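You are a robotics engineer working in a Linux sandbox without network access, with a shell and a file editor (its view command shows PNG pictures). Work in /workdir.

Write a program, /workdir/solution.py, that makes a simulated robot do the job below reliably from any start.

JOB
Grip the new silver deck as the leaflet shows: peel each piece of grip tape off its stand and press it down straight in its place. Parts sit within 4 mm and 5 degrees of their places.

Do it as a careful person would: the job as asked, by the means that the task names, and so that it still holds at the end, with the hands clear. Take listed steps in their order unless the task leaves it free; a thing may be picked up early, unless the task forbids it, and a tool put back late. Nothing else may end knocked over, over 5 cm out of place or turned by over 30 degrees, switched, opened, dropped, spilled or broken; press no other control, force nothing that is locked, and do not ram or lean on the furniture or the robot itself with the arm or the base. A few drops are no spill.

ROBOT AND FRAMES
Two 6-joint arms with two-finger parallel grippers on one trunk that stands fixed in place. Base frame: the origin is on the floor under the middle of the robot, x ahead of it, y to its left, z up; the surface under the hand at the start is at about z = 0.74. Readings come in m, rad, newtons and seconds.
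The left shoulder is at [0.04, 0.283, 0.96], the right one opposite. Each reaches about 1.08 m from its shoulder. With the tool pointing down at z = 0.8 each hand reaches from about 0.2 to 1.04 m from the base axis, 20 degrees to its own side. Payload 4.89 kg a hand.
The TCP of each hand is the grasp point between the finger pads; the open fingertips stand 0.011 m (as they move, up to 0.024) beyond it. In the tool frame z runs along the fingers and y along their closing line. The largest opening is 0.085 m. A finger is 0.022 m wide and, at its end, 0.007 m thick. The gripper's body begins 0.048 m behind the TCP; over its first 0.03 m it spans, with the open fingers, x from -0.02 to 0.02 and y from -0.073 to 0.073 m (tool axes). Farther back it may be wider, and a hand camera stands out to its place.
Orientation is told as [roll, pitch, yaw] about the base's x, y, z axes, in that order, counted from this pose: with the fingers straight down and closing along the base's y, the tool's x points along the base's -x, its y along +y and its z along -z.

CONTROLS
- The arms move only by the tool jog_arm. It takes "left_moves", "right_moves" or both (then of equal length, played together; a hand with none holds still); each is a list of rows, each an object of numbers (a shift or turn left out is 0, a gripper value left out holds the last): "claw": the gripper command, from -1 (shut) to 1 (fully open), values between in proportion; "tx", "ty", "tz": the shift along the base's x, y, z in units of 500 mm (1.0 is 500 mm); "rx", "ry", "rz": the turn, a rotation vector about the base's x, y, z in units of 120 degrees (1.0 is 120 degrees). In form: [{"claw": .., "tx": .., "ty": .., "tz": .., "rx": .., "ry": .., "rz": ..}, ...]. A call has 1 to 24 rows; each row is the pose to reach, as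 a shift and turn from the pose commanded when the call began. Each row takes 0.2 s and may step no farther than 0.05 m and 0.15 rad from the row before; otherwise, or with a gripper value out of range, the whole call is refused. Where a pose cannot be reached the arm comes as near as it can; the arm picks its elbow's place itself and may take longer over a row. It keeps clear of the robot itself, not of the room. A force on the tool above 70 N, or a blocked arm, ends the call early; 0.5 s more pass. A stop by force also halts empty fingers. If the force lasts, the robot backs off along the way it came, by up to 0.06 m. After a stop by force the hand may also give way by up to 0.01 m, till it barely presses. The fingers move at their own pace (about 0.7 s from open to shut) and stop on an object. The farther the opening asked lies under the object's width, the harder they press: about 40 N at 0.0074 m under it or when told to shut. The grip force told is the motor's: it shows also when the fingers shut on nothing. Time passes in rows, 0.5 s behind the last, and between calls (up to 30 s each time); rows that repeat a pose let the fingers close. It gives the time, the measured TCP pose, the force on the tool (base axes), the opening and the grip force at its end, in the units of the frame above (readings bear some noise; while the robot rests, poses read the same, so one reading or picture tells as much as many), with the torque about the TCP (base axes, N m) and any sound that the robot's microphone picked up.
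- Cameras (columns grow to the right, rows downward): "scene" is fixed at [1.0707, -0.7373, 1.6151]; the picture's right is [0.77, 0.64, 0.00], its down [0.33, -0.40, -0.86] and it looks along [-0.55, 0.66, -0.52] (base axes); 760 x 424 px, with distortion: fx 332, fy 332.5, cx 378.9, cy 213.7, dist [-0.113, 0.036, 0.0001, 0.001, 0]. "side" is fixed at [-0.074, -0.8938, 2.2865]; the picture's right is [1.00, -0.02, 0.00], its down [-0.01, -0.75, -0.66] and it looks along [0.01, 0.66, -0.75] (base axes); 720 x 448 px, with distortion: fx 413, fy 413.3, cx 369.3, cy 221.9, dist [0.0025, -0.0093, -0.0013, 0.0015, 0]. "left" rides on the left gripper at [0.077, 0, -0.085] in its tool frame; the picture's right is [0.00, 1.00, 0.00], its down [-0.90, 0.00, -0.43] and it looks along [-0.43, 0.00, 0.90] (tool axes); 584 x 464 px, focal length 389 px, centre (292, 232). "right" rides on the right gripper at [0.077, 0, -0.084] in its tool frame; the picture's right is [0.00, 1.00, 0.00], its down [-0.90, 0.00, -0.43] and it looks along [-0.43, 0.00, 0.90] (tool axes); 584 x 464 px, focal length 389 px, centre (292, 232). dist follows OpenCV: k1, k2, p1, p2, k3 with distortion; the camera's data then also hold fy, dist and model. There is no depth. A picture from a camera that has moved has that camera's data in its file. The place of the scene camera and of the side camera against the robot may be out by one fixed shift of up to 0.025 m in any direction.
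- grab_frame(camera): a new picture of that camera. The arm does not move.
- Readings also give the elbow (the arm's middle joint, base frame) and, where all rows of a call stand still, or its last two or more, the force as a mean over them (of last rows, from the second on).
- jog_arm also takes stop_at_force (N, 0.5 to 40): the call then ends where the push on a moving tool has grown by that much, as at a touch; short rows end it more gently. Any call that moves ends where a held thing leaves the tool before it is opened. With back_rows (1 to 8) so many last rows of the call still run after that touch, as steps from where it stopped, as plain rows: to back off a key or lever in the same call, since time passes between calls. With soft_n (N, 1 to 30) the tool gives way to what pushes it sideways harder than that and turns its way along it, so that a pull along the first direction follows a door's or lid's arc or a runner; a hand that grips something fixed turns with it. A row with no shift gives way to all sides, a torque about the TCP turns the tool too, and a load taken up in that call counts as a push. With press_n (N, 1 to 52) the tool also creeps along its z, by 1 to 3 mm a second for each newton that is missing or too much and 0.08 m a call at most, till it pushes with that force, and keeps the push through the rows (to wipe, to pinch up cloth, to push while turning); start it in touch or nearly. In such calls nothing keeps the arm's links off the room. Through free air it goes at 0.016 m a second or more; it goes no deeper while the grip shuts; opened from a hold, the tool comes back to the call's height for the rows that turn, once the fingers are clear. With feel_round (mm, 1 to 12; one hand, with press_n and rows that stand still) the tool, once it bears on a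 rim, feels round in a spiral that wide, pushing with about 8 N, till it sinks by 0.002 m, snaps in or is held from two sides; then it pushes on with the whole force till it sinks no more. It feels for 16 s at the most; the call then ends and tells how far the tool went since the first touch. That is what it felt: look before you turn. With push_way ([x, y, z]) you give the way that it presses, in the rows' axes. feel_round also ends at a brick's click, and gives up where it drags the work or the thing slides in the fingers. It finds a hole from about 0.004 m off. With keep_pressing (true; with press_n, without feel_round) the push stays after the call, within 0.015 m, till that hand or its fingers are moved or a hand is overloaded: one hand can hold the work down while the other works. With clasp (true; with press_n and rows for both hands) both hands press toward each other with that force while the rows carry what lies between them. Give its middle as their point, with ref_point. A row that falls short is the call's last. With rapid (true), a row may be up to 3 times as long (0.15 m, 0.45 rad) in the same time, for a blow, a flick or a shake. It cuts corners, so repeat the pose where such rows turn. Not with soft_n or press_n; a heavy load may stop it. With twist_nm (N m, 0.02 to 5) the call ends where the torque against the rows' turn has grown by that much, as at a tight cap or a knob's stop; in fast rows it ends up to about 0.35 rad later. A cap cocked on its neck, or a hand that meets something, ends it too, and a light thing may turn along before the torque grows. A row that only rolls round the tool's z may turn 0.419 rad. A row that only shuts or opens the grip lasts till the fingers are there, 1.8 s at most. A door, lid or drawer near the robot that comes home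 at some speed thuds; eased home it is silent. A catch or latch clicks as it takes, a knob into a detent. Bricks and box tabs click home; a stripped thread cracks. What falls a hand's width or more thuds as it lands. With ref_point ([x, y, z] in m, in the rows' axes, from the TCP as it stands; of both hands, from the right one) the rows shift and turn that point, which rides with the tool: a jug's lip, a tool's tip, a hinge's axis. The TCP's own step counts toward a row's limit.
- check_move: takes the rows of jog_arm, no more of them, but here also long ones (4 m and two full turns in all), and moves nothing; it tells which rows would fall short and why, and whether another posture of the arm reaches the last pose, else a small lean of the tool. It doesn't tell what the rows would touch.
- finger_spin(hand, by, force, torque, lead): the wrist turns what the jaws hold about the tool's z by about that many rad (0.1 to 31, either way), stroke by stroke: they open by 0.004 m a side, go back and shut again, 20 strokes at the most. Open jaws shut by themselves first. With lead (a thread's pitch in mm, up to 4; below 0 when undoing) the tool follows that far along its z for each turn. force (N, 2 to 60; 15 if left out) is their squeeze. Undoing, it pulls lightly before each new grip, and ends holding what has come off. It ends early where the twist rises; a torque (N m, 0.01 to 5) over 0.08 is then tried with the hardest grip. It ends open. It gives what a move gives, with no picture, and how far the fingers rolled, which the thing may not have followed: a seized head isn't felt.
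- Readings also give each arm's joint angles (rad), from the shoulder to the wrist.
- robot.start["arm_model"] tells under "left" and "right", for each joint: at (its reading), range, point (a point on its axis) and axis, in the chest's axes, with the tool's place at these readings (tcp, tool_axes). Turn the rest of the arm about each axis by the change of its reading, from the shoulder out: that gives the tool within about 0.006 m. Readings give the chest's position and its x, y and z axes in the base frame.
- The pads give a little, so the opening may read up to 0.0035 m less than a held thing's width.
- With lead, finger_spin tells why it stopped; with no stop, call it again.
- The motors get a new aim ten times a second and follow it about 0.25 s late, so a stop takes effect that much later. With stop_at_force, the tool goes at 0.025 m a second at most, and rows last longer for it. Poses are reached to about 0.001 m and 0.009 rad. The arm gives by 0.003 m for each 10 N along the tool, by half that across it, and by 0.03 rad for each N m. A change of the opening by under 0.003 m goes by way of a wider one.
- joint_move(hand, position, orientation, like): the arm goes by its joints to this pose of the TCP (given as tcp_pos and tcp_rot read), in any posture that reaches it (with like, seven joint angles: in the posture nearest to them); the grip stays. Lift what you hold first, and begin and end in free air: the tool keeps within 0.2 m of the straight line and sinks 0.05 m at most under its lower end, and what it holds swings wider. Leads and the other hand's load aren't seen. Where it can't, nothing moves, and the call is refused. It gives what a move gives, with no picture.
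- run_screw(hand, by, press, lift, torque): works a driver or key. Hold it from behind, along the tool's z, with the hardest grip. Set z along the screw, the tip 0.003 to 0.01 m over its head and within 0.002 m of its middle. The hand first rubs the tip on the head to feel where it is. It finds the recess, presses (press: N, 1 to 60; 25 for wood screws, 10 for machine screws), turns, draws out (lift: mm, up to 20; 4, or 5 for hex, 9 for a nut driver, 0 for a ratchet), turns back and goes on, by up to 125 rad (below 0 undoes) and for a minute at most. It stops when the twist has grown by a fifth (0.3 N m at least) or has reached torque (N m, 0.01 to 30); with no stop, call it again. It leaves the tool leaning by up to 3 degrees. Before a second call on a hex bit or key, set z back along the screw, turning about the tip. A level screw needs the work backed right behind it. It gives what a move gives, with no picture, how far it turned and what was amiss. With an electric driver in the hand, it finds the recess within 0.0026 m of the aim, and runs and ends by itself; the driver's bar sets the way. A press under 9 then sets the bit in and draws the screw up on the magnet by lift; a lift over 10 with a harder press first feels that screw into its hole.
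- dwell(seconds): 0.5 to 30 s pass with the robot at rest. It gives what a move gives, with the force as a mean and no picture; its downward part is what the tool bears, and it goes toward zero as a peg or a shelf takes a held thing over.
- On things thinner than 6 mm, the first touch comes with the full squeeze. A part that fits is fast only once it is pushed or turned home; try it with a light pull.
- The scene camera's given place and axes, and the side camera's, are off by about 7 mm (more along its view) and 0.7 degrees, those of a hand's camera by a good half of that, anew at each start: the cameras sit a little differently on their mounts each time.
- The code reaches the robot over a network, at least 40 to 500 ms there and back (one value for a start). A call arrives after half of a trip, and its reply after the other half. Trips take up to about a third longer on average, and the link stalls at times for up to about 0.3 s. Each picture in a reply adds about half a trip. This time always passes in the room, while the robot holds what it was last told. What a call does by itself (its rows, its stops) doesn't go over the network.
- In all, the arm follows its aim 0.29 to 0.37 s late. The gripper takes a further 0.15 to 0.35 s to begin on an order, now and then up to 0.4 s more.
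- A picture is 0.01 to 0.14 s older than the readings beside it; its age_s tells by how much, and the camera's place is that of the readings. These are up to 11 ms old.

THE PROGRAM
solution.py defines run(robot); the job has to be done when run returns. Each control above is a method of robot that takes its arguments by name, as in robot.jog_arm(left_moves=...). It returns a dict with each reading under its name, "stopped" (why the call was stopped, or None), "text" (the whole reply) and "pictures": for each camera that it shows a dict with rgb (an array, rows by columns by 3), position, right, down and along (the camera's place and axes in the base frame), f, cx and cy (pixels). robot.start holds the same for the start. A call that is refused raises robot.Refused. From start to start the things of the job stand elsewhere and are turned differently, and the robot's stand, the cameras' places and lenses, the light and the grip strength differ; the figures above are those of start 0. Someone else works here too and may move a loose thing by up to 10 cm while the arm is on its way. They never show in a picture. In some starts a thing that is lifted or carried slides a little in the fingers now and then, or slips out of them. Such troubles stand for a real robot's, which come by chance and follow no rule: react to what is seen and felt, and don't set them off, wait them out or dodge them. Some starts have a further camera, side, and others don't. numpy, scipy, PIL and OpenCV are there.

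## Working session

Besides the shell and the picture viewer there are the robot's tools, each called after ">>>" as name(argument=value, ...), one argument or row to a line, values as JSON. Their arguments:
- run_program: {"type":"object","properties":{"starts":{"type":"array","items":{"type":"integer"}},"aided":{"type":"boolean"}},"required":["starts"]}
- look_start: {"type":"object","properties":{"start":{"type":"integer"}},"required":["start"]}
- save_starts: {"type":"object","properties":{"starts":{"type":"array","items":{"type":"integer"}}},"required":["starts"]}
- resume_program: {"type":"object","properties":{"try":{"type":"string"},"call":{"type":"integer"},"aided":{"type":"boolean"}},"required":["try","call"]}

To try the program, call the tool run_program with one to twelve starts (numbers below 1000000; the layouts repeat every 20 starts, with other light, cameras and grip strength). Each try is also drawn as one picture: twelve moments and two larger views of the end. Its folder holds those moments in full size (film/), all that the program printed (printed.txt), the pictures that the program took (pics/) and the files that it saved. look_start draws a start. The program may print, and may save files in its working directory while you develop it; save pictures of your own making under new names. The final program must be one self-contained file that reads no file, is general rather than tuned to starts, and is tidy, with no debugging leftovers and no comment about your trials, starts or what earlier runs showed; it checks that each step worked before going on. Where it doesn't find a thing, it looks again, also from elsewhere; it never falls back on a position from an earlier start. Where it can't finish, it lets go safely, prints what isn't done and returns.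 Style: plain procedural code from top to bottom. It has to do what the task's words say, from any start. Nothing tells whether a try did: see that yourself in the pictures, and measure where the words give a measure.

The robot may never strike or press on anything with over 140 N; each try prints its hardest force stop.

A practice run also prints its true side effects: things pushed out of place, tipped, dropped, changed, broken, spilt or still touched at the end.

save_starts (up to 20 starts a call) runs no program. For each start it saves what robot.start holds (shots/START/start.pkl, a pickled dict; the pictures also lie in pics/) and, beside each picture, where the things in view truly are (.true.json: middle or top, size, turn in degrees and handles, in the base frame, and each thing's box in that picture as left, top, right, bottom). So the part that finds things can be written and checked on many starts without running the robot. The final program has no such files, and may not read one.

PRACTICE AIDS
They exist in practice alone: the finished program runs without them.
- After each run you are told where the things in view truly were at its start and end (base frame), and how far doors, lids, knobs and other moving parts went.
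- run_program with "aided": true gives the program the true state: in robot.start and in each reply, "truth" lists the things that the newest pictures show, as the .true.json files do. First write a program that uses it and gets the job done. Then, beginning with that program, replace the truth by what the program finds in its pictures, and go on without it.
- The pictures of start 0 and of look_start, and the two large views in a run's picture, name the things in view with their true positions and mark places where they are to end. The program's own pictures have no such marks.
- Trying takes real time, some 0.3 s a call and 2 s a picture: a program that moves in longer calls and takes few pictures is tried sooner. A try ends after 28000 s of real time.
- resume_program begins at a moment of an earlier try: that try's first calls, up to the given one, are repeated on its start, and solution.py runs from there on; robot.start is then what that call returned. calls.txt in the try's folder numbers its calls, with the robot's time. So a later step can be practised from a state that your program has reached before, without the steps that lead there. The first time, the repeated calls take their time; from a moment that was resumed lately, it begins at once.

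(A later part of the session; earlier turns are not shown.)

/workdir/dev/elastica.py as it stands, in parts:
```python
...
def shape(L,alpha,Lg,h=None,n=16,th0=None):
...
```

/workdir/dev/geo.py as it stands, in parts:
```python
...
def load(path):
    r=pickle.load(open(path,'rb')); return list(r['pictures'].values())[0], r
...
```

```bash
cd /workdir; cat runs/013*/printed.txt | sed -e 's/truth black grip tape chevron//' -e 's/\[0.06, 0.094, 0.001\]//'  | cut -c1-200
```

```text
in F [0.0, -0.1, -0.6] [0.12, 0.08, 0.04] [0.5144, 0.1725, 0.8252] None     [0.571, 0.173, 0.811]  yaw -90.0 tilt 0 [0.809, 0.813]
shut F [1.4, 0.2, -0.1] [0.93, -0.11, -0.07] [0.5147, 0.1724, 0.8252] None     [0.572, 0.173, 0.817]  yaw -90.0 tilt 0 [0.809, 0.824]
stopped stopped in row 3 (left hand): the force on the tool changed by as much as was asked; the commanded pose now lies on the row's line, as far along as the tool got
p14 F [-1.1, -0.4, 0.8] None [0.5149, 0.1721, 0.8264] stopped in row 3 (left hand): the force on the tool changed by as much as was asked; the commanded pose now lies on the row's line, as far along a
stopped stopped in row 3 (left hand): the force on the tool changed by as much as was asked; the commanded pose now lies on the row's line, as far along as the tool got
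p32 F [-1.4, 0.6, -0.6] None [0.5158, 0.1724, 0.8305] stopped in row 3 (left hand): the force on the tool changed by as much as was asked; the commanded pose now lies on the row's line, as far along a
stopped stopped in row 8 (left hand): the force on the tool changed by as much as was asked; the commanded pose now lies on the row's line, as far along as the tool got
p55 F [0.0, 0.7, 0.1] None [0.5222, 0.1721, 0.8495] stopped in row 8 (left hand): the force on the tool changed by as much as was asked; the commanded pose now lies on the row's line, as far along as 
p100 F [0.2, -0.4, -0.8] None [0.5445, 0.1726, 0.9309] None     [0.568, 0.173, 0.878]  yaw -90.0 tilt 71 [0.827, 0.929]
alaid F [0.4, -1.1, 0.0] [0.35, -0.8, -0.22] [0.7058, 0.1075, 0.8162] None     [0.757, 0.108, 0.797]  yaw -90.0 tilt 6 [0.779, 0.814]
stopped stopped in row 3 (left hand): the force on the tool changed by as much as was asked; the commanded pose now lies on the row's line, as far along as the tool got
au0.3 F [0.8, 0.2, -0.7] None [0.7081, 0.1074, 0.8241] stopped in row 3 (left hand): the force on the tool changed by as much as was asked; the commanded pose now lies on the row's line, as far along 
stopped stopped in row 1 (left hand): the force on the tool changed by as much as was asked; the commanded pose now lies on the row's line, as far along as the tool got
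au0.3 F [0.1, -0.4, 0.2] None [0.708, 0.1075, 0.8242] stopped in row 1 (left hand): the force on the tool changed by as much as was asked; the commanded pose now lies on the row's line, as far along a
au0.3 F [-0.4, 0.2, 0.5] None [0.708, 0.1075, 0.8242] None     [0.758, 0.108, 0.801]  yaw -90.0 tilt 18 [0.78, 0.822]
stopped stopped in row 5 (left hand): the force on the tool changed by as much as was asked; the commanded pose now lies on the row's line, as far along as the tool got
au0.45 F [-0.2, 0.6, 1.5] None [0.7106, 0.1078, 0.834] stopped in row 5 (left hand): the force on the tool changed by as much as was asked; the commanded pose now lies on the row's line, as far along 
au0.45 F [0.0, 0.6, 0.5] None [0.7108, 0.1078, 0.8355] None     [0.759, 0.108, 0.806]  yaw -90.0 tilt 31 [0.779, 0.834]
au0.6 F [-0.8, 0.0, 0.8] None [0.7167, 0.1075, 0.8476] None     [0.762, 0.107, 0.811]  yaw -90.0 tilt 41 [0.776, 0.846]
au0.75 F [-0.2, 0.0, 0.1] None [0.7254, 0.1075, 0.8598] None     [0.764, 0.107, 0.816]  yaw -90.0 tilt 53 [0.773, 0.858]
au0.85 F [-0.6, 0.1, -0.6] None [0.7363, 0.1074, 0.8675] None     [0.768, 0.107, 0.819]  yaw -90.0 tilt 62 [0.772, 0.866]
au73 F [-0.4, -0.4, -0.4] None [0.7462, 0.1077, 0.8707] None     [0.774, 0.107, 0.82]  yaw -90.0 tilt 67 [0.771, 0.869]
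au78 F [0.6, -0.9, 0.7] None [0.7569, 0.1073, 0.8753] None     [0.784, 0.107, 0.824]  yaw -90.0 tilt 69 [0.775, 0.874]
au82 F [1.0, -0.9, 0.1] None [0.7673, 0.1081, 0.8793] None     [0.794, 0.108, 0.828]  yaw -90.0 tilt 69 [0.779, 0.878]
au90 F [0.2, -0.3, 1.0] None [0.7712, 0.1071, 0.8875] None     [0.798, 0.107, 0.837]  yaw -90.0 tilt 69 [0.787, 0.886]
au100 F [0.1, -0.3, 0.1] None [0.7713, 0.1072, 0.8974] None     [0.798, 0.107, 0.847]  yaw -90.0 tilt 69 [0.797, 0.896]
blaid F [-0.7, -0.4, 0.6] [0.15, -0.04, -0.3] [0.7052, 0.1072, 0.8162] None     [0.756, 0.107, 0.797]  yaw -91.0 tilt 4 [0.78, 0.814]
SHORT [0.782      0.09623417 0.79154854] [0.782, 0.0958, 0.802] []
press [0.782, 0.0958, 0.802] [-5.48, -1.54, 19.59]     [0.756, 0.107, 0.797]  yaw -91.0 tilt 16 [0.779, 0.814]
SHORT [0.782      0.09623417 0.82465965] [0.7817, 0.0961, 0.8141] []
bu0.3 F [1.6, 0.0, 0.2] None [0.7074, 0.1072, 0.8242] None     [0.757, 0.107, 0.8]  yaw -91.0 tilt 19 [0.779, 0.822]
stopped stopped in row 3 (left hand): the force on the tool changed by as much as was asked; the commanded pose now lies on the row's line, as far along as the tool got
bu0.45 F [-0.6, -1.0, -0.6] None [0.708, 0.1073, 0.8262] stopped in row 3 (left hand): the force on the tool changed by as much as was asked; the commanded pose now lies on the row's line, as far alon
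bu0.45 F [-0.6, -3.6, 0.3] None [0.7109, 0.1073, 0.8355] None     [0.759, 0.107, 0.806]  yaw -91.0 tilt 36 [0.779, 0.833]
stopped stopped in row 5 (left hand): the force on the tool changed by as much as was asked; the commanded pose now lies on the row's line, as far along as the tool got
bu0.6 F [1.0, 0.4, -0.2] None [0.7129, 0.1075, 0.8412] stopped in row 5 (left hand): the force on the tool changed by as much as was asked; the commanded pose now lies on the row's line, as far along 
bu0.6 F [-0.2, 0.5, 0.2] None [0.7168, 0.1076, 0.8469] None     [0.763, 0.108, 0.81]  yaw -91.0 tilt 40 [0.776, 0.845]
bu0.75 F [-0.6, 0.2, 1.0] None [0.7258, 0.108, 0.8585] None     [0.767, 0.108, 0.815]  yaw -91.0 tilt 51 [0.773, 0.856]
bu0.85 F [-0.2, -0.7, 0.3] None [0.7367, 0.1075, 0.8669] None     [0.771, 0.108, 0.818]  yaw -91.0 tilt 61 [0.772, 0.865]
bu73 F [-0.4, 0.3, -0.2] None [0.7468, 0.1077, 0.8697] None     [0.777, 0.108, 0.82]  yaw -91.0 tilt 65 [0.771, 0.868]
bu78 F [-0.3, -0.8, -0.6] None [0.7576, 0.1076, 0.8748] None     [0.785, 0.108, 0.823]  yaw -91.0 tilt 69 [0.774, 0.873]
bu82 F [1.0, 0.7, 0.0] None [0.7669, 0.1075, 0.8788] None     [0.794, 0.108, 0.827]  yaw -91.0 tilt 69 [0.778, 0.877]
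bu90 F [0.4, -0.4, -0.2] None [0.7716, 0.1078, 0.8871] None     [0.799, 0.108, 0.835]  yaw -91.0 tilt 69 [0.786, 0.885]
bu100 F [-0.3, -0.6, 0.7] None [0.7715, 0.1078, 0.897] None     [0.799, 0.108, 0.846]  yaw -91.0 tilt 69 [0.796, 0.895]
claid F [0.2, 0.1, 0.0] [0.04, -0.02, -0.24] [0.7061, 0.1077, 0.8162] None     [0.757, 0.108, 0.797]  yaw -90.0 tilt 2 [0.78, 0.814]
cshear1 F [0.5, 2.3, 0.3] [0.07, 2.45, -0.03] [0.7054, 0.108, 0.8162] None     [0.757, 0.108, 0.797]  yaw -90.0 tilt 9 [0.78, 0.814]
cshear2 F [3.7, 0.0, -1.0] [3.79, 0.65, -0.92] [0.7049, 0.108, 0.8158] None     [0.757, 0.108, 0.797]  yaw -90.0 tilt 13 [0.78, 0.813]
cshear3 F [5.1, 1.0, -0.6] [3.98, 0.33, -1.15] [0.7048, 0.1077, 0.8156] None     [0.757, 0.108, 0.796]  yaw -90.0 tilt 12 [0.78, 0.813]
cshear4 F [-0.2, -0.4, 0.1] [0.08, -0.59, 0.05] [0.702, 0.1079, 0.8168] None     [0.753, 0.108, 0.797]  yaw -90.0 tilt 5 [0.779, 0.814]
cu0.3 F [-0.1, -0.4, 0.0] None [0.7077, 0.1078, 0.8237] None     [0.756, 0.108, 0.8]  yaw -90.0 tilt 7 [0.778, 0.821]
stopped stopped in row 4 (left hand): the force on the tool changed by as much as was asked; the commanded pose now lies on the row's line, as far along as the tool got
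cu0.45 F [-0.1, 0.0, -0.3] None [0.7096, 0.1078, 0.8286] stopped in row 4 (left hand): the force on the tool changed by as much as was asked; the commanded pose now lies on the row's line, as far alon
cu0.45 F [0.0, 1.5, 0.1] None [0.711, 0.1077, 0.8358] None     [0.758, 0.108, 0.807]  yaw -90.0 tilt 40 [0.779, 0.834]
stopped stopped in row 4 (left hand): the force on the tool changed by as much as was asked; the commanded pose now lies on the row's line, as far along as the tool got
cu0.6 F [0.7, 0.6, 0.5] None [0.7123, 0.1076, 0.839] stopped in row 4 (left hand): the force on the tool changed by as much as was asked; the commanded pose now lies on the row's line, as far along as
cu0.6 F [-0.6, 0.4, -0.2] None [0.7163, 0.1069, 0.8475] None     [0.763, 0.107, 0.811]  yaw -90.0 tilt 41 [0.776, 0.845]
cu0.75 F [0.5, 0.0, -0.9] None [0.7255, 0.1076, 0.8597] None     [0.766, 0.108, 0.815]  yaw -91.0 tilt 52 [0.773, 0.858]
cu0.85 F [0.1, -0.7, 0.2] None [0.7359, 0.1071, 0.8673] None     [0.769, 0.107, 0.819]  yaw -91.0 tilt 61 [0.772, 0.865]
cu73 F [-0.4, -0.7, -0.3] None [0.7463, 0.1071, 0.8712] None     [0.775, 0.107, 0.82]  yaw -91.0 tilt 67 [0.771, 0.869]
cu78 F [-0.1, 0.7, 0.0] None [0.7578, 0.1075, 0.8757] None     [0.785, 0.108, 0.824]  yaw -91.0 tilt 69 [0.775, 0.874]
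cu82 F [0.4, -0.1, -0.3] None [0.7677, 0.1074, 0.8802] None     [0.795, 0.108, 0.829]  yaw -91.0 tilt 69 [0.779, 0.878]
cu90 F [0.1, 0.3, -0.7] None [0.7717, 0.1076, 0.8884] None     [0.799, 0.108, 0.837]  yaw -91.0 tilt 69 [0.787, 0.886]
cu100 F [-0.3, 0.4, 0.0] None [0.7716, 0.1076, 0.8975] None     [0.799, 0.108, 0.846]  yaw -91.0 tilt 69 [0.797, 0.895]
dlaid F [-0.3, 0.0, 1.3] [-0.04, 0.39, -0.27] [0.7058, 0.1073, 0.8169] None     [0.757, 0.108, 0.797]  yaw -91.0 tilt 6 [0.779, 0.814]
press [0.7828, 0.0964, 0.8027] [-0.42, -0.23, 2.63]     [0.757, 0.108, 0.797]  yaw -91.0 tilt 5 [0.779, 0.814]
dshear1 F [1.2, 0.2, -0.2] [1.05, -0.65, -0.38] [0.7046, 0.1073, 0.8169] None     [0.756, 0.108, 0.797]  yaw -90.0 tilt 11 [0.779, 0.814]
dshear2 F [-0.4, -1.0, 0.0] [0.29, -0.4, -0.23] [0.7035, 0.1076, 0.8172] None     [0.755, 0.108, 0.797]  yaw -91.0 tilt 6 [0.779, 0.815]
dshear3 F [-0.2, 0.3, 0.7] [0.44, 0.96, 0.02] [0.7027, 0.1073, 0.8172] None     [0.754, 0.108, 0.797]  yaw -90.0 tilt 13 [0.779, 0.815]
dshear4 F [1.3, 1.7, -0.9] [1.79, 2.03, -0.5] [0.7025, 0.1072, 0.8169] None     [0.754, 0.108, 0.797]  yaw -90.0 tilt 16 [0.779, 0.814]
dshear5 F [0.5, -1.1, -0.3] [-0.1, -0.55, -0.06] [0.7007, 0.1071, 0.8168] None     [0.752, 0.108, 0.797]  yaw -91.0 tilt 6 [0.78, 0.814]
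dshear6 F [1.9, -0.3, -1.2] [1.17, -0.48, -0.55] [0.6997, 0.1073, 0.8168] None     [0.752, 0.108, 0.797]  yaw -91.0 tilt 10 [0.78, 0.814]
dshear7 F [3.5, -1.6, -0.8] [3.29, -0.68, -0.55] [0.6995, 0.1073, 0.8168] None     [0.752, 0.108, 0.797]  yaw -91.0 tilt 11 [0.779, 0.814]
dshear8 F [3.0, -0.2, -0.6] [3.22, -0.89, -0.66] [0.6995, 0.1073, 0.8168] None     [0.752, 0.108, 0.797]  yaw -91.0 tilt 11 [0.779, 0.814]
dshear9 F [-1.5, -0.3, 0.6] [0.18, -0.63, 0.04] [0.6964, 0.107, 0.8173] None     [0.748, 0.108, 0.797]  yaw -91.0 tilt 9 [0.78, 0.814]
stopped stopped in row 2 (left hand): the force on the tool changed by as much as was asked; the commanded pose now lies on the row's line, as far along as the tool got
du0.3 F [-0.7, 0.4, -0.4] None [0.6969, 0.1072, 0.8174] stopped in row 2 (left hand): the force on the tool changed by as much as was asked; the commanded pose now lies on the row's line, as far along
stopped stopped in row 3 (left hand): the force on the tool changed by as much as was asked; the commanded pose now lies on the row's line, as far along as the tool got
du0.3 F [0.5, -0.1, -0.8] None [0.6987, 0.1071, 0.8183] stopped in row 3 (left hand): the force on the tool changed by as much as was asked; the commanded pose now lies on the row's line, as far along
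du0.3 F [0.9, 0.6, 0.1] None [0.7076, 0.1077, 0.8241] None     [0.759, 0.109, 0.8]  yaw -90.0 tilt 18 [0.78, 0.821]
stopped stopped in row 3 (left hand): the force on the tool changed by as much as was asked; the commanded pose now lies on the row's line, as far along as the tool got
du0.45 F [0.1, -0.5, -0.6] None [0.7084, 0.108, 0.8257] stopped in row 3 (left hand): the force on the tool changed by as much as was asked; the commanded pose now lies on the row's line, as far along
du0.45 F [-1.0, 0.6, -0.7] None [0.7105, 0.1067, 0.8355] None     [0.76, 0.108, 0.806]  yaw -90.0 tilt 31 [0.779, 0.833]
du0.6 F [0.2, 0.5, 0.4] None [0.7155, 0.107, 0.8472] None     [0.762, 0.108, 0.81]  yaw -90.0 tilt 40 [0.776, 0.844]
du0.75 F [0.0, -0.7, 0.4] None [0.7249, 0.1074, 0.8587] None     [0.766, 0.108, 0.815]  yaw -90.0 tilt 51 [0.774, 0.856]
du0.85 F [-0.7, 0.1, -0.4] None [0.7356, 0.1075, 0.8673] None     [0.77, 0.109, 0.818]  yaw -90.0 tilt 61 [0.772, 0.865]
du73 F [-0.2, -0.4, -0.3] None [0.7448, 0.107, 0.8705] None     [0.776, 0.108, 0.82]  yaw -90.0 tilt 65 [0.771, 0.868]
du78 F [-0.3, -0.4, 1.2] None [0.7565, 0.1072, 0.8755] None     [0.784, 0.108, 0.823]  yaw -90.0 tilt 69 [0.774, 0.873]
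du82 F [0.1, 0.4, 0.5] None [0.7663, 0.1067, 0.8793] None     [0.794, 0.108, 0.827]  yaw -90.0 tilt 69 [0.778, 0.877]
du90 F [0.8, -0.3, -0.8] None [0.7707, 0.1073, 0.8875] None     [0.798, 0.108, 0.836]  yaw -90.0 tilt 69 [0.786, 0.885]
du100 F [0.7, -0.1, 0.6] None [0.7704, 0.1071, 0.8981] None     [0.798, 0.108, 0.846]  yaw -90.0 tilt 69 [0.797, 0.896]
elaid F [0.3, 2.0, 0.1] [0.1, 1.35, -0.07] [0.7045, 0.1072, 0.8171] None     [0.757, 0.108, 0.797]  yaw -90.0 tilt 4 [0.78, 0.814]
SHORT [0.782      0.09623417 0.79154854] [0.7819, 0.0958, 0.8019] []
press [0.7819, 0.0958, 0.8019] [-8.1, -3.76, 18.67]     [0.757, 0.108, 0.797]  yaw -90.0 tilt 6 [0.78, 0.814]
SHORT [0.782      0.09623417 0.82465965] [0.7826, 0.0964, 0.8151] []
eshear1 F [1.6, 1.1, 0.3] [1.66, 1.82, -0.69] [0.7041, 0.1072, 0.8168] None     [0.756, 0.108, 0.796]  yaw -90.0 tilt 14 [0.779, 0.814]
eshear2 F [3.0, 0.3, -0.5] [3.15, 0.47, -0.43] [0.7036, 0.1072, 0.8161] None     [0.756, 0.108, 0.796]  yaw -90.0 tilt 10 [0.779, 0.813]
eshear3 F [-0.5, -0.1, -0.3] [0.67, -0.12, -0.28] [0.7015, 0.1071, 0.8168] None     [0.753, 0.108, 0.796]  yaw -90.0 tilt 4 [0.779, 0.814]
stopped stopped in row 3 (left hand): the force on the tool changed by as much as was asked; the commanded pose now lies on the row's line, as far along as the tool got
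eu0.3 F [0.0, -0.7, -0.5] None [0.7028, 0.1069, 0.8188] stopped in row 3 (left hand): the force on the tool changed by as much as was asked; the commanded pose now lies on the row's line, as far along
stopped stopped in row 3 (left hand): the force on the tool changed by as much as was asked; the commanded pose now lies on the row's line, as far along as the tool got
eu0.3 F [-0.6, -0.3, -0.7] None [0.7066, 0.1076, 0.8231] stopped in row 3 (left hand): the force on the tool changed by as much as was asked; the commanded pose now lies on the row's line, as far alon
eu0.3 F [-1.2, -1.5, 0.5] None [0.7067, 0.1069, 0.8241] None     [0.756, 0.108, 0.8]  yaw -90.0 tilt 9 [0.779, 0.821]
stopped stopped in row 4 (left hand): the force on the tool changed by as much as was asked; the commanded pose now lies on the row's line, as far along as the tool got
eu0.45 F [0.5, -0.7, 0.0] None [0.7071, 0.107, 0.8271] stopped in row 4 (left hand): the force on the tool changed by as much as was asked; the commanded pose now lies on the row's line, as far along 
stopped stopped in row 4 (left hand): the force on the tool changed by as much as was asked; the commanded pose now lies on the row's line, as far along as the tool got
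eu0.45 F [0.1, -1.3, -0.2] None [0.7117, 0.1076, 0.8344] stopped in row 4 (left hand): the force on the tool changed by as much as was asked; the commanded pose now lies on the row's line, as far alon
eu0.45 F [-0.6, -3.4, -0.3] None [0.7106, 0.1073, 0.8357] None     [0.758, 0.108, 0.806]  yaw -90.0 tilt 38 [0.779, 0.833]
eu0.6 F [0.4, -3.6, -1.1] None [0.716, 0.1072, 0.8469] None     [0.761, 0.108, 0.811]  yaw -90.0 tilt 50 [0.778, 0.844]
stopped stopped in row 3 (left hand): the force on the tool changed by as much as was asked; the commanded pose now lies on the row's line, as far along as the tool got
eu0.75 F [-0.3, 0.7, -0.3] None [0.7175, 0.1077, 0.8489] stopped in row 3 (left hand): the force on the tool changed by as much as was asked; the commanded pose now lies on the row's line, as far alon
eu0.75 F [-0.1, -0.6, 0.0] None [0.7248, 0.1076, 0.8585] None     [0.767, 0.109, 0.815]  yaw -90.0 tilt 50 [0.774, 0.856]
eu0.85 F [-0.7, 0.1, -0.6] None [0.7358, 0.1075, 0.8674] None     [0.77, 0.109, 0.818]  yaw -90.0 tilt 61 [0.772, 0.865]
eu73 F [0.0, -0.4, 0.3] None [0.7451, 0.1073, 0.8703] None     [0.776, 0.108, 0.82]  yaw -90.0 tilt 65 [0.771, 0.868]
eu78 F [0.2, 0.1, -0.2] None [0.7567, 0.1079, 0.8758] None     [0.785, 0.109, 0.824]  yaw -90.0 tilt 69 [0.774, 0.873]
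eu82 F [0.0, 0.1, -1.0] None [0.767, 0.1076, 0.8792] None     [0.795, 0.109, 0.827]  yaw -90.0 tilt 69 [0.778, 0.877]
eu90 F [-0.3, 0.0, -0.6] None [0.7702, 0.1075, 0.8875] None     [0.798, 0.108, 0.835]  yaw -90.0 tilt 69 [0.786, 0.885]
eu100 F [0.1, 0.4, -0.8] None [0.7709, 0.108, 0.8977] None     [0.799, 0.109, 0.846]  yaw -90.0 tilt 69 [0.796, 0.895]
```

```bash
cd /workdir; ls -la --time-style=full-iso runs/012_start0/{solution.py,printed.txt} runs/013_start0/{solution.py,printed.txt}; python3 - <<'EOF'
import pickle,numpy as np,json,glob
from scipy.spatial.transform import Rotation as Rot
np.set_printoptions(precision=4,suppress=True,linewidth=200)
for s in range(20):
    r=pickle.load(open(f'shots/{s}/start.pkl','rb'))
    out=[]
    for h in ('left','right'):
        p=r['pictures'][h]; R=Rot.from_euler('xyz',r[h+'_tcp_rot']).as_matrix()@np.diag([-1,1,-1])
        out.append((p['rgb'].shape[:2],round(p['f'],1),p['cx'],p['cy'],p.get('dist'),((np.array(p['position'])-r[h+'_tcp_pos'])@R).round(4).tolist(),(np.array(p['along'])@R).round(3).tolist()))
    T=json.load(open(f'shots/{s}/pics/000_scene.true.json'))
    T=T if isinstance(T,list) else T.get('things',T)
    z=[t['centre'][2] for t in T if 'board' in t['name'] or 'red' in t['name']]
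    print(s,out[0],out[1][:2],z,r['chest position'],r['left_grip_width'],r['right_grip_width'],list(r['pictures']))
print(p.keys(), r.keys())
EOF
```

```text
-rw-r--r-- 1 agent agent 15394 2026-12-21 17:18:01.063504871 +0000 runs/012_start0/printed.txt
-rw-r--r-- 1 agent agent  6245 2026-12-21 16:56:54.068474425 +0000 runs/012_start0/solution.py
-rw-r--r-- 1 agent agent 22486 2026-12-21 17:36:17.487090645 +0000 runs/013_start0/printed.txt
-rw-r--r-- 1 agent agent  6533 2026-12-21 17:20:15.766076015 +0000 runs/013_start0/solution.py
0 ((464, 584), 389.0, 292.0, 232.0, None, [0.0765, -0.0001, -0.0846], [-0.431, -0.0, 0.902]) ((464, 584), 389.0) [0.811, 0.776] [0.0, 0.0001, 0.9599] 0.0853 0.0852 ['scene', 'right', 'left', 'side']
1 ((464, 584), 389.0, 292.0, 232.0, None, [0.0765, -0.0002, -0.0845], [-0.429, -0.001, 0.903]) ((464, 584), 389.0) [0.811, 0.776] [-0.0001, 0.0001, 0.96] 0.0851 0.0853 ['scene', 'right', 'left', 'side']
2 ((464, 584), 389.0, 292.0, 232.0, None, [0.077, -0.0003, -0.0844], [-0.431, -0.0, 0.902]) ((464, 584), 389.0) [0.811, 0.776] [-0.0001, -0.0002, 0.9599] 0.0849 0.0852 ['scene', 'right', 'left', 'side']
3 ((464, 584), 389.0, 292.0, 232.0, None, [0.0768, 0.0004, -0.0846], [-0.431, 0.0, 0.902]) ((464, 584), 389.0) [0.811, 0.776] [0.0, -0.0001, 0.96] 0.0854 0.0851 ['scene', 'right', 'left', 'side']
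4 ((464, 584), 389.0, 292.0, 232.0, None, [0.0766, 0.0001, -0.0845], [-0.43, -0.001, 0.903]) ((464, 584), 389.0) [0.811, 0.776] [0.0001, 0.0, 0.96] 0.0853 0.085 ['scene', 'right', 'left', 'side']
5 ((464, 584), 389.0, 292.0, 232.0, None, [0.0769, -0.0005, -0.0846], [-0.43, -0.0, 0.903]) ((464, 584), 389.0) [0.811] [0.0001, 0.0001, 0.9599] 0.0853 0.0852 ['scene', 'right', 'left', 'side']
6 ((464, 584), 389.0, 292.0, 232.0, None, [0.0771, -0.0002, -0.0843], [-0.431, 0.001, 0.902]) ((464, 584), 389.0) [0.811, 0.776] [0.0001, 0.0, 0.9599] 0.0852 0.0851 ['scene', 'right', 'left', 'side']
7 ((464, 584), 389.0, 292.0, 232.0, None, [0.077, 0.0005, -0.0847], [-0.43, -0.001, 0.903]) ((464, 584), 389.0) [0.811, 0.776] [-0.0, 0.0, 0.96] 0.0852 0.0855 ['scene', 'right', 'left', 'side']
8 ((464, 584), 389.0, 292.0, 232.0, None, [0.0772, -0.0001, -0.0846], [-0.429, 0.001, 0.903]) ((464, 584), 389.0) [0.811, 0.776] [0.0, 0.0002, 0.9601] 0.085 0.0852 ['scene', 'right', 'left', 'side']
9 ((464, 584), 389.0, 292.0, 232.0, None, [0.0771, -0.0004, -0.0846], [-0.432, -0.001, 0.902]) ((464, 584), 389.0) [0.811, 0.776] [-0.0, -0.0, 0.96] 0.085 0.0854 ['scene', 'right', 'left', 'side']
10 ((464, 584), 389.0, 292.0, 232.0, None, [0.0769, -0.0002, -0.0846], [-0.431, 0.0, 0.902]) ((464, 584), 389.0) [0.811, 0.776] [-0.0001, -0.0, 0.96] 0.0851 0.0853 ['scene', 'right', 'left', 'side']
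11 ((464, 584), 389.0, 292.0, 232.0, None, [0.0772, -0.0001, -0.0845], [-0.43, 0.002, 0.903]) ((464, 584), 389.0) [0.811, 0.776] [-0.0, -0.0001, 0.96] 0.0852 0.0853 ['scene', 'right', 'left', 'side']
12 ((464, 584), 389.0, 292.0, 232.0, None, [0.077, 0.0002, -0.0849], [-0.429, 0.0, 0.903]) ((464, 584), 389.0) [0.811, 0.776] [0.0001, 0.0001, 0.96] 0.0853 0.0854 ['scene', 'right', 'left', 'side']
13 ((464, 584), 389.0, 292.0, 232.0, None, [0.0765, -0.0003, -0.0844], [-0.431, 0.002, 0.902]) ((464, 584), 389.0) [0.811, 0.776] [-0.0, 0.0002, 0.9599] 0.0851 0.0852 ['scene', 'right', 'left', 'side']
14 ((464, 584), 389.0, 292.0, 232.0, None, [0.0772, -0.0001, -0.0845], [-0.43, 0.002, 0.903]) ((464, 584), 389.0) [0.811, 0.776] [-0.0002, -0.0001, 0.96] 0.0854 0.0855 ['scene', 'right', 'left', 'side']
15 ((464, 584), 389.0, 292.0, 232.0, None, [0.077, -0.0001, -0.0846], [-0.431, 0.0, 0.902]) ((464, 584), 389.0) [0.811, 0.776] [0.0, 0.0002, 0.9599] 0.0853 0.085 ['scene', 'right', 'left', 'side']
16 ((464, 584), 389.0, 292.0, 232.0, None, [0.0771, -0.0002, -0.0846], [-0.431, 0.001, 0.902]) ((464, 584), 389.0) [0.811] [0.0, 0.0002, 0.9601] 0.085 0.0848 ['scene', 'right', 'left', 'side']
17 ((464, 584), 389.0, 292.0, 232.0, None, [0.0763, 0.0002, -0.0845], [-0.43, -0.002, 0.903]) ((464, 584), 389.0) [0.811, 0.776] [-0.0001, -0.0, 0.9601] 0.085 0.085 ['scene', 'right', 'left', 'side']
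18 ((464, 584), 389.0, 292.0, 232.0, None, [0.0769, -0.0002, -0.0846], [-0.431, 0.001, 0.902]) ((464, 584), 389.0) [0.811] [0.0001, 0.0, 0.9599] 0.085 0.0851 ['scene', 'right', 'left', 'side']
19 ((464, 584), 389.0, 292.0, 232.0, None, [0.0766, 0.0005, -0.084], [-0.43, 0.001, 0.903]) ((464, 584), 389.0) [0.811] [0.0001, -0.0, 0.9598] 0.0849 0.0852 ['scene', 'right', 'left', 'side']
dict_keys(['position', 'right', 'down', 'along', 'f', 'cx', 'cy', 'age_s', 'rgb']) dict_keys(['stopped', 'text', 'clock', 'left_tcp_pos', 'left_tcp_rot', 'left_force', 'left_wrist_torque', 'left_grip_width', 'left_finger_force', 'left_joint angles', 'left_elbow', 'right_tcp_pos', 'right_tcp_rot', 'right_force', 'right_wrist_torque', 'right_grip_width', 'right_finger_force', 'right_joint angles', 'right_elbow', 'chest position', 'chest axes', 'pictures', 'arm_model'])
```

>>> save_starts(
  starts=[20,21,22,23,24,25,26,27,28,29],
)

```text
shots/20: start.pkl, pics/000_scene.true.json, pics/000_right.true.json, pics/000_left.true.json, pics/000_side.true.json
shots/21: start.pkl, pics/000_scene.true.json, pics/000_right.true.json, pics/000_left.true.json, pics/000_side.true.json
shots/22: start.pkl, pics/000_scene.true.json, pics/000_right.true.json, pics/000_left.true.json, pics/000_side.true.json
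shots/23: start.pkl, pics/000_scene.true.json, pics/000_right.true.json, pics/000_left.true.json, pics/000_side.true.json
shots/24: start.pkl, pics/000_scene.true.json, pics/000_right.true.json, pics/000_left.true.json, pics/000_side.true.json
shots/25: start.pkl, pics/000_scene.true.json, pics/000_right.true.json, pics/000_left.true.json, pics/000_side.true.json
shots/26: start.pkl, pics/000_scene.true.json, pics/000_right.true.json, pics/000_left.true.json, pics/000_side.true.json
shots/27: start.pkl, pics/000_scene.true.json, pics/000_right.true.json, pics/000_left.true.json, pics/000_side.true.json
shots/28: start.pkl, pics/000_scene.true.json, pics/000_right.true.json, pics/000_left.true.json, pics/000_side.true.json
shots/29: start.pkl, pics/000_scene.true.json, pics/000_right.true.json, pics/000_left.true.json, pics/000_side.true.json
```

```bash
cd /workdir; for d in runs/0*; do a=$(stat -c %Y $d/solution.py); b=$(stat -c %Y $d/printed.txt); echo $d real $((b-a)) calls $(wc -l < $d/calls.txt) pics $(ls $d/pics/*.png 2>/dev/null | wc -l) last: $(tail -1 $d/calls.txt | cut -c1-80); done; head -30 runs/013_start0/calls.txt | cut -c1-160; python3 - <<'EOF'
import pickle,numpy as np,json
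for s in range(20,30):
    r=pickle.load(open(f'shots/{s}/start.pkl','rb'))
    T=json.load(open(f'shots/{s}/pics/000_scene.true.json'))
    T=T if isinstance(T,list) else T.get('things',T)
    print(s,[(r['pictures'][h]['rgb'].shape,r['pictures'][h]['f'],r['pictures'][h].get('dist')) for h in ('left','right')],[t['centre'] for t in T if 'red' in t['name']], r['left_tcp_pos'],r['right_tcp_pos'])
EOF
```

```text
runs/002_start1 real 0 calls pics 4 last:
runs/003_start0 real 23 calls 10 pics 10 last: 10 12.7 s grab_frame
runs/004_start0 real 72 calls 40 pics 21 last: 40 62.6 s grab_frame
runs/005_start0 real 63 calls 41 pics 22 last: 41 62.5 s jog_arm
runs/006_start0 real 287 calls 53 pics 11 last: 53 109.6 s grab_frame
runs/007_start0 real 380 calls 68 pics 24 last: 68 135.3 s jog_arm
runs/008_start0 real 93 calls 30 pics 20 last: 30 53.4 s grab_frame
runs/009_start0 real 210 calls 51 pics 13 last: 51 86.0 s grab_frame
runs/010_start0 real 279 calls 84 pics 2 last: 84 160.0 s grab_frame
runs/011_start0 real 490 calls 108 pics 20 last: 108 234.9 s jog_arm
runs/012_start0 real 1267 calls 130 pics 17 last: 130 310.6 s jog_arm
runs/013_start0 real 962 calls 150 pics 7 last: 150 323.0 s jog_arm
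1 3.8 s jog_arm
2 5.4 s jog_arm
3 7.7 s jog_arm
4 11.0 s jog_arm
5 12.5 s jog_arm
6 14.1 s jog_arm
7 16.6 s jog_arm
8 22.2 s jog_arm
9 23.5 s jog_arm
10 26.4 s jog_arm
11 28.9 s jog_arm
12 31.9 s jog_arm
13 34.2 s jog_arm
14 36.7 s jog_arm
15 39.3 s jog_arm
16 41.8 s jog_arm
17 44.3 s jog_arm
18 46.4 s jog_arm
19 48.5 s jog_arm
20 50.0 s jog_arm
21 51.3 s jog_arm
22 53.5 s jog_arm
23 54.8 s jog_arm
24 57.0 s jog_arm
25 59.1 s jog_arm
26 61.2 s jog_arm
27 63.1 s jog_arm
28 65.2 s jog_arm
29 67.1 s jog_arm
30 68.9 s jog_arm
20 [((464, 584, 3), 389.0, None), ((464, 584, 3), 389.0, None)] [[0.571, -0.016, 0.811]] [0.5917, 0.1387, 1.0608] [0.484, -0.2827, 1.1265]
21 [((464, 584, 3), 389.0, None), ((464, 584, 3), 389.0, None)] [[0.671, -0.016, 0.811]] [0.5447, 0.1323, 1.0487] [0.5451, -0.3126, 1.0623]
22 [((464, 584, 3), 389.0, None), ((464, 584, 3), 389.0, None)] [[0.621, -0.016, 0.811]] [0.5487, 0.1152, 1.0241] [0.4976, -0.2579, 1.1074]
23 [((464, 584, 3), 389.0, None), ((464, 584, 3), 389.0, None)] [[0.721, 0.084, 0.811]] [0.6695, 0.3492, 1.0273] [0.5689, -0.2535, 1.0611]
24 [((464, 584, 3), 389.0, None), ((464, 584, 3), 389.0, None)] [[0.621, -0.066, 0.811]] [0.5539, 0.085, 1.1223] [0.6169, -0.3964, 1.0491]
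25 [((464, 584, 3), 389.0, None), ((464, 584, 3), 389.0, None)] [[0.621, 0.034, 0.811]] [0.5277, 0.1897, 1.0498] [0.5057, -0.2414, 1.1067]
26 [((464, 584, 3), 389.0, None), ((464, 584, 3), 389.0, None)] [[0.671, 0.084, 0.811]] [0.6096, 0.23, 1.0363] [0.642, -0.1905, 1.0506]
27 [((464, 584, 3), 389.0, None), ((464, 584, 3), 389.0, None)] [[0.621, -0.016, 0.811]] [0.5626, 0.1938, 1.0993] [0.6166, -0.2986, 1.0513]
28 [((464, 584, 3), 389.0, None), ((464, 584, 3), 389.0, None)] [[0.571, -0.065, 0.811]] [0.5411, 0.1471, 1.0952] [0.644, -0.4613, 1.0538]
29 [((464, 584, 3), 389.0, None), ((464, 584, 3), 389.0, None)] [[0.621, -0.016, 0.811]] [0.5472, 0.1219, 1.0409] [0.5158, -0.3502, 1.049]stat: cannot statx 'runs/002_start1/solution.py': No such file or directory
stat: cannot statx 'runs/002_start1/printed.txt': No such file or directory
bash: runs/002_start1/calls.txt: No such file or directory
tail: cannot open 'runs/002_start1/calls.txt' for reading: No such file or directory
```

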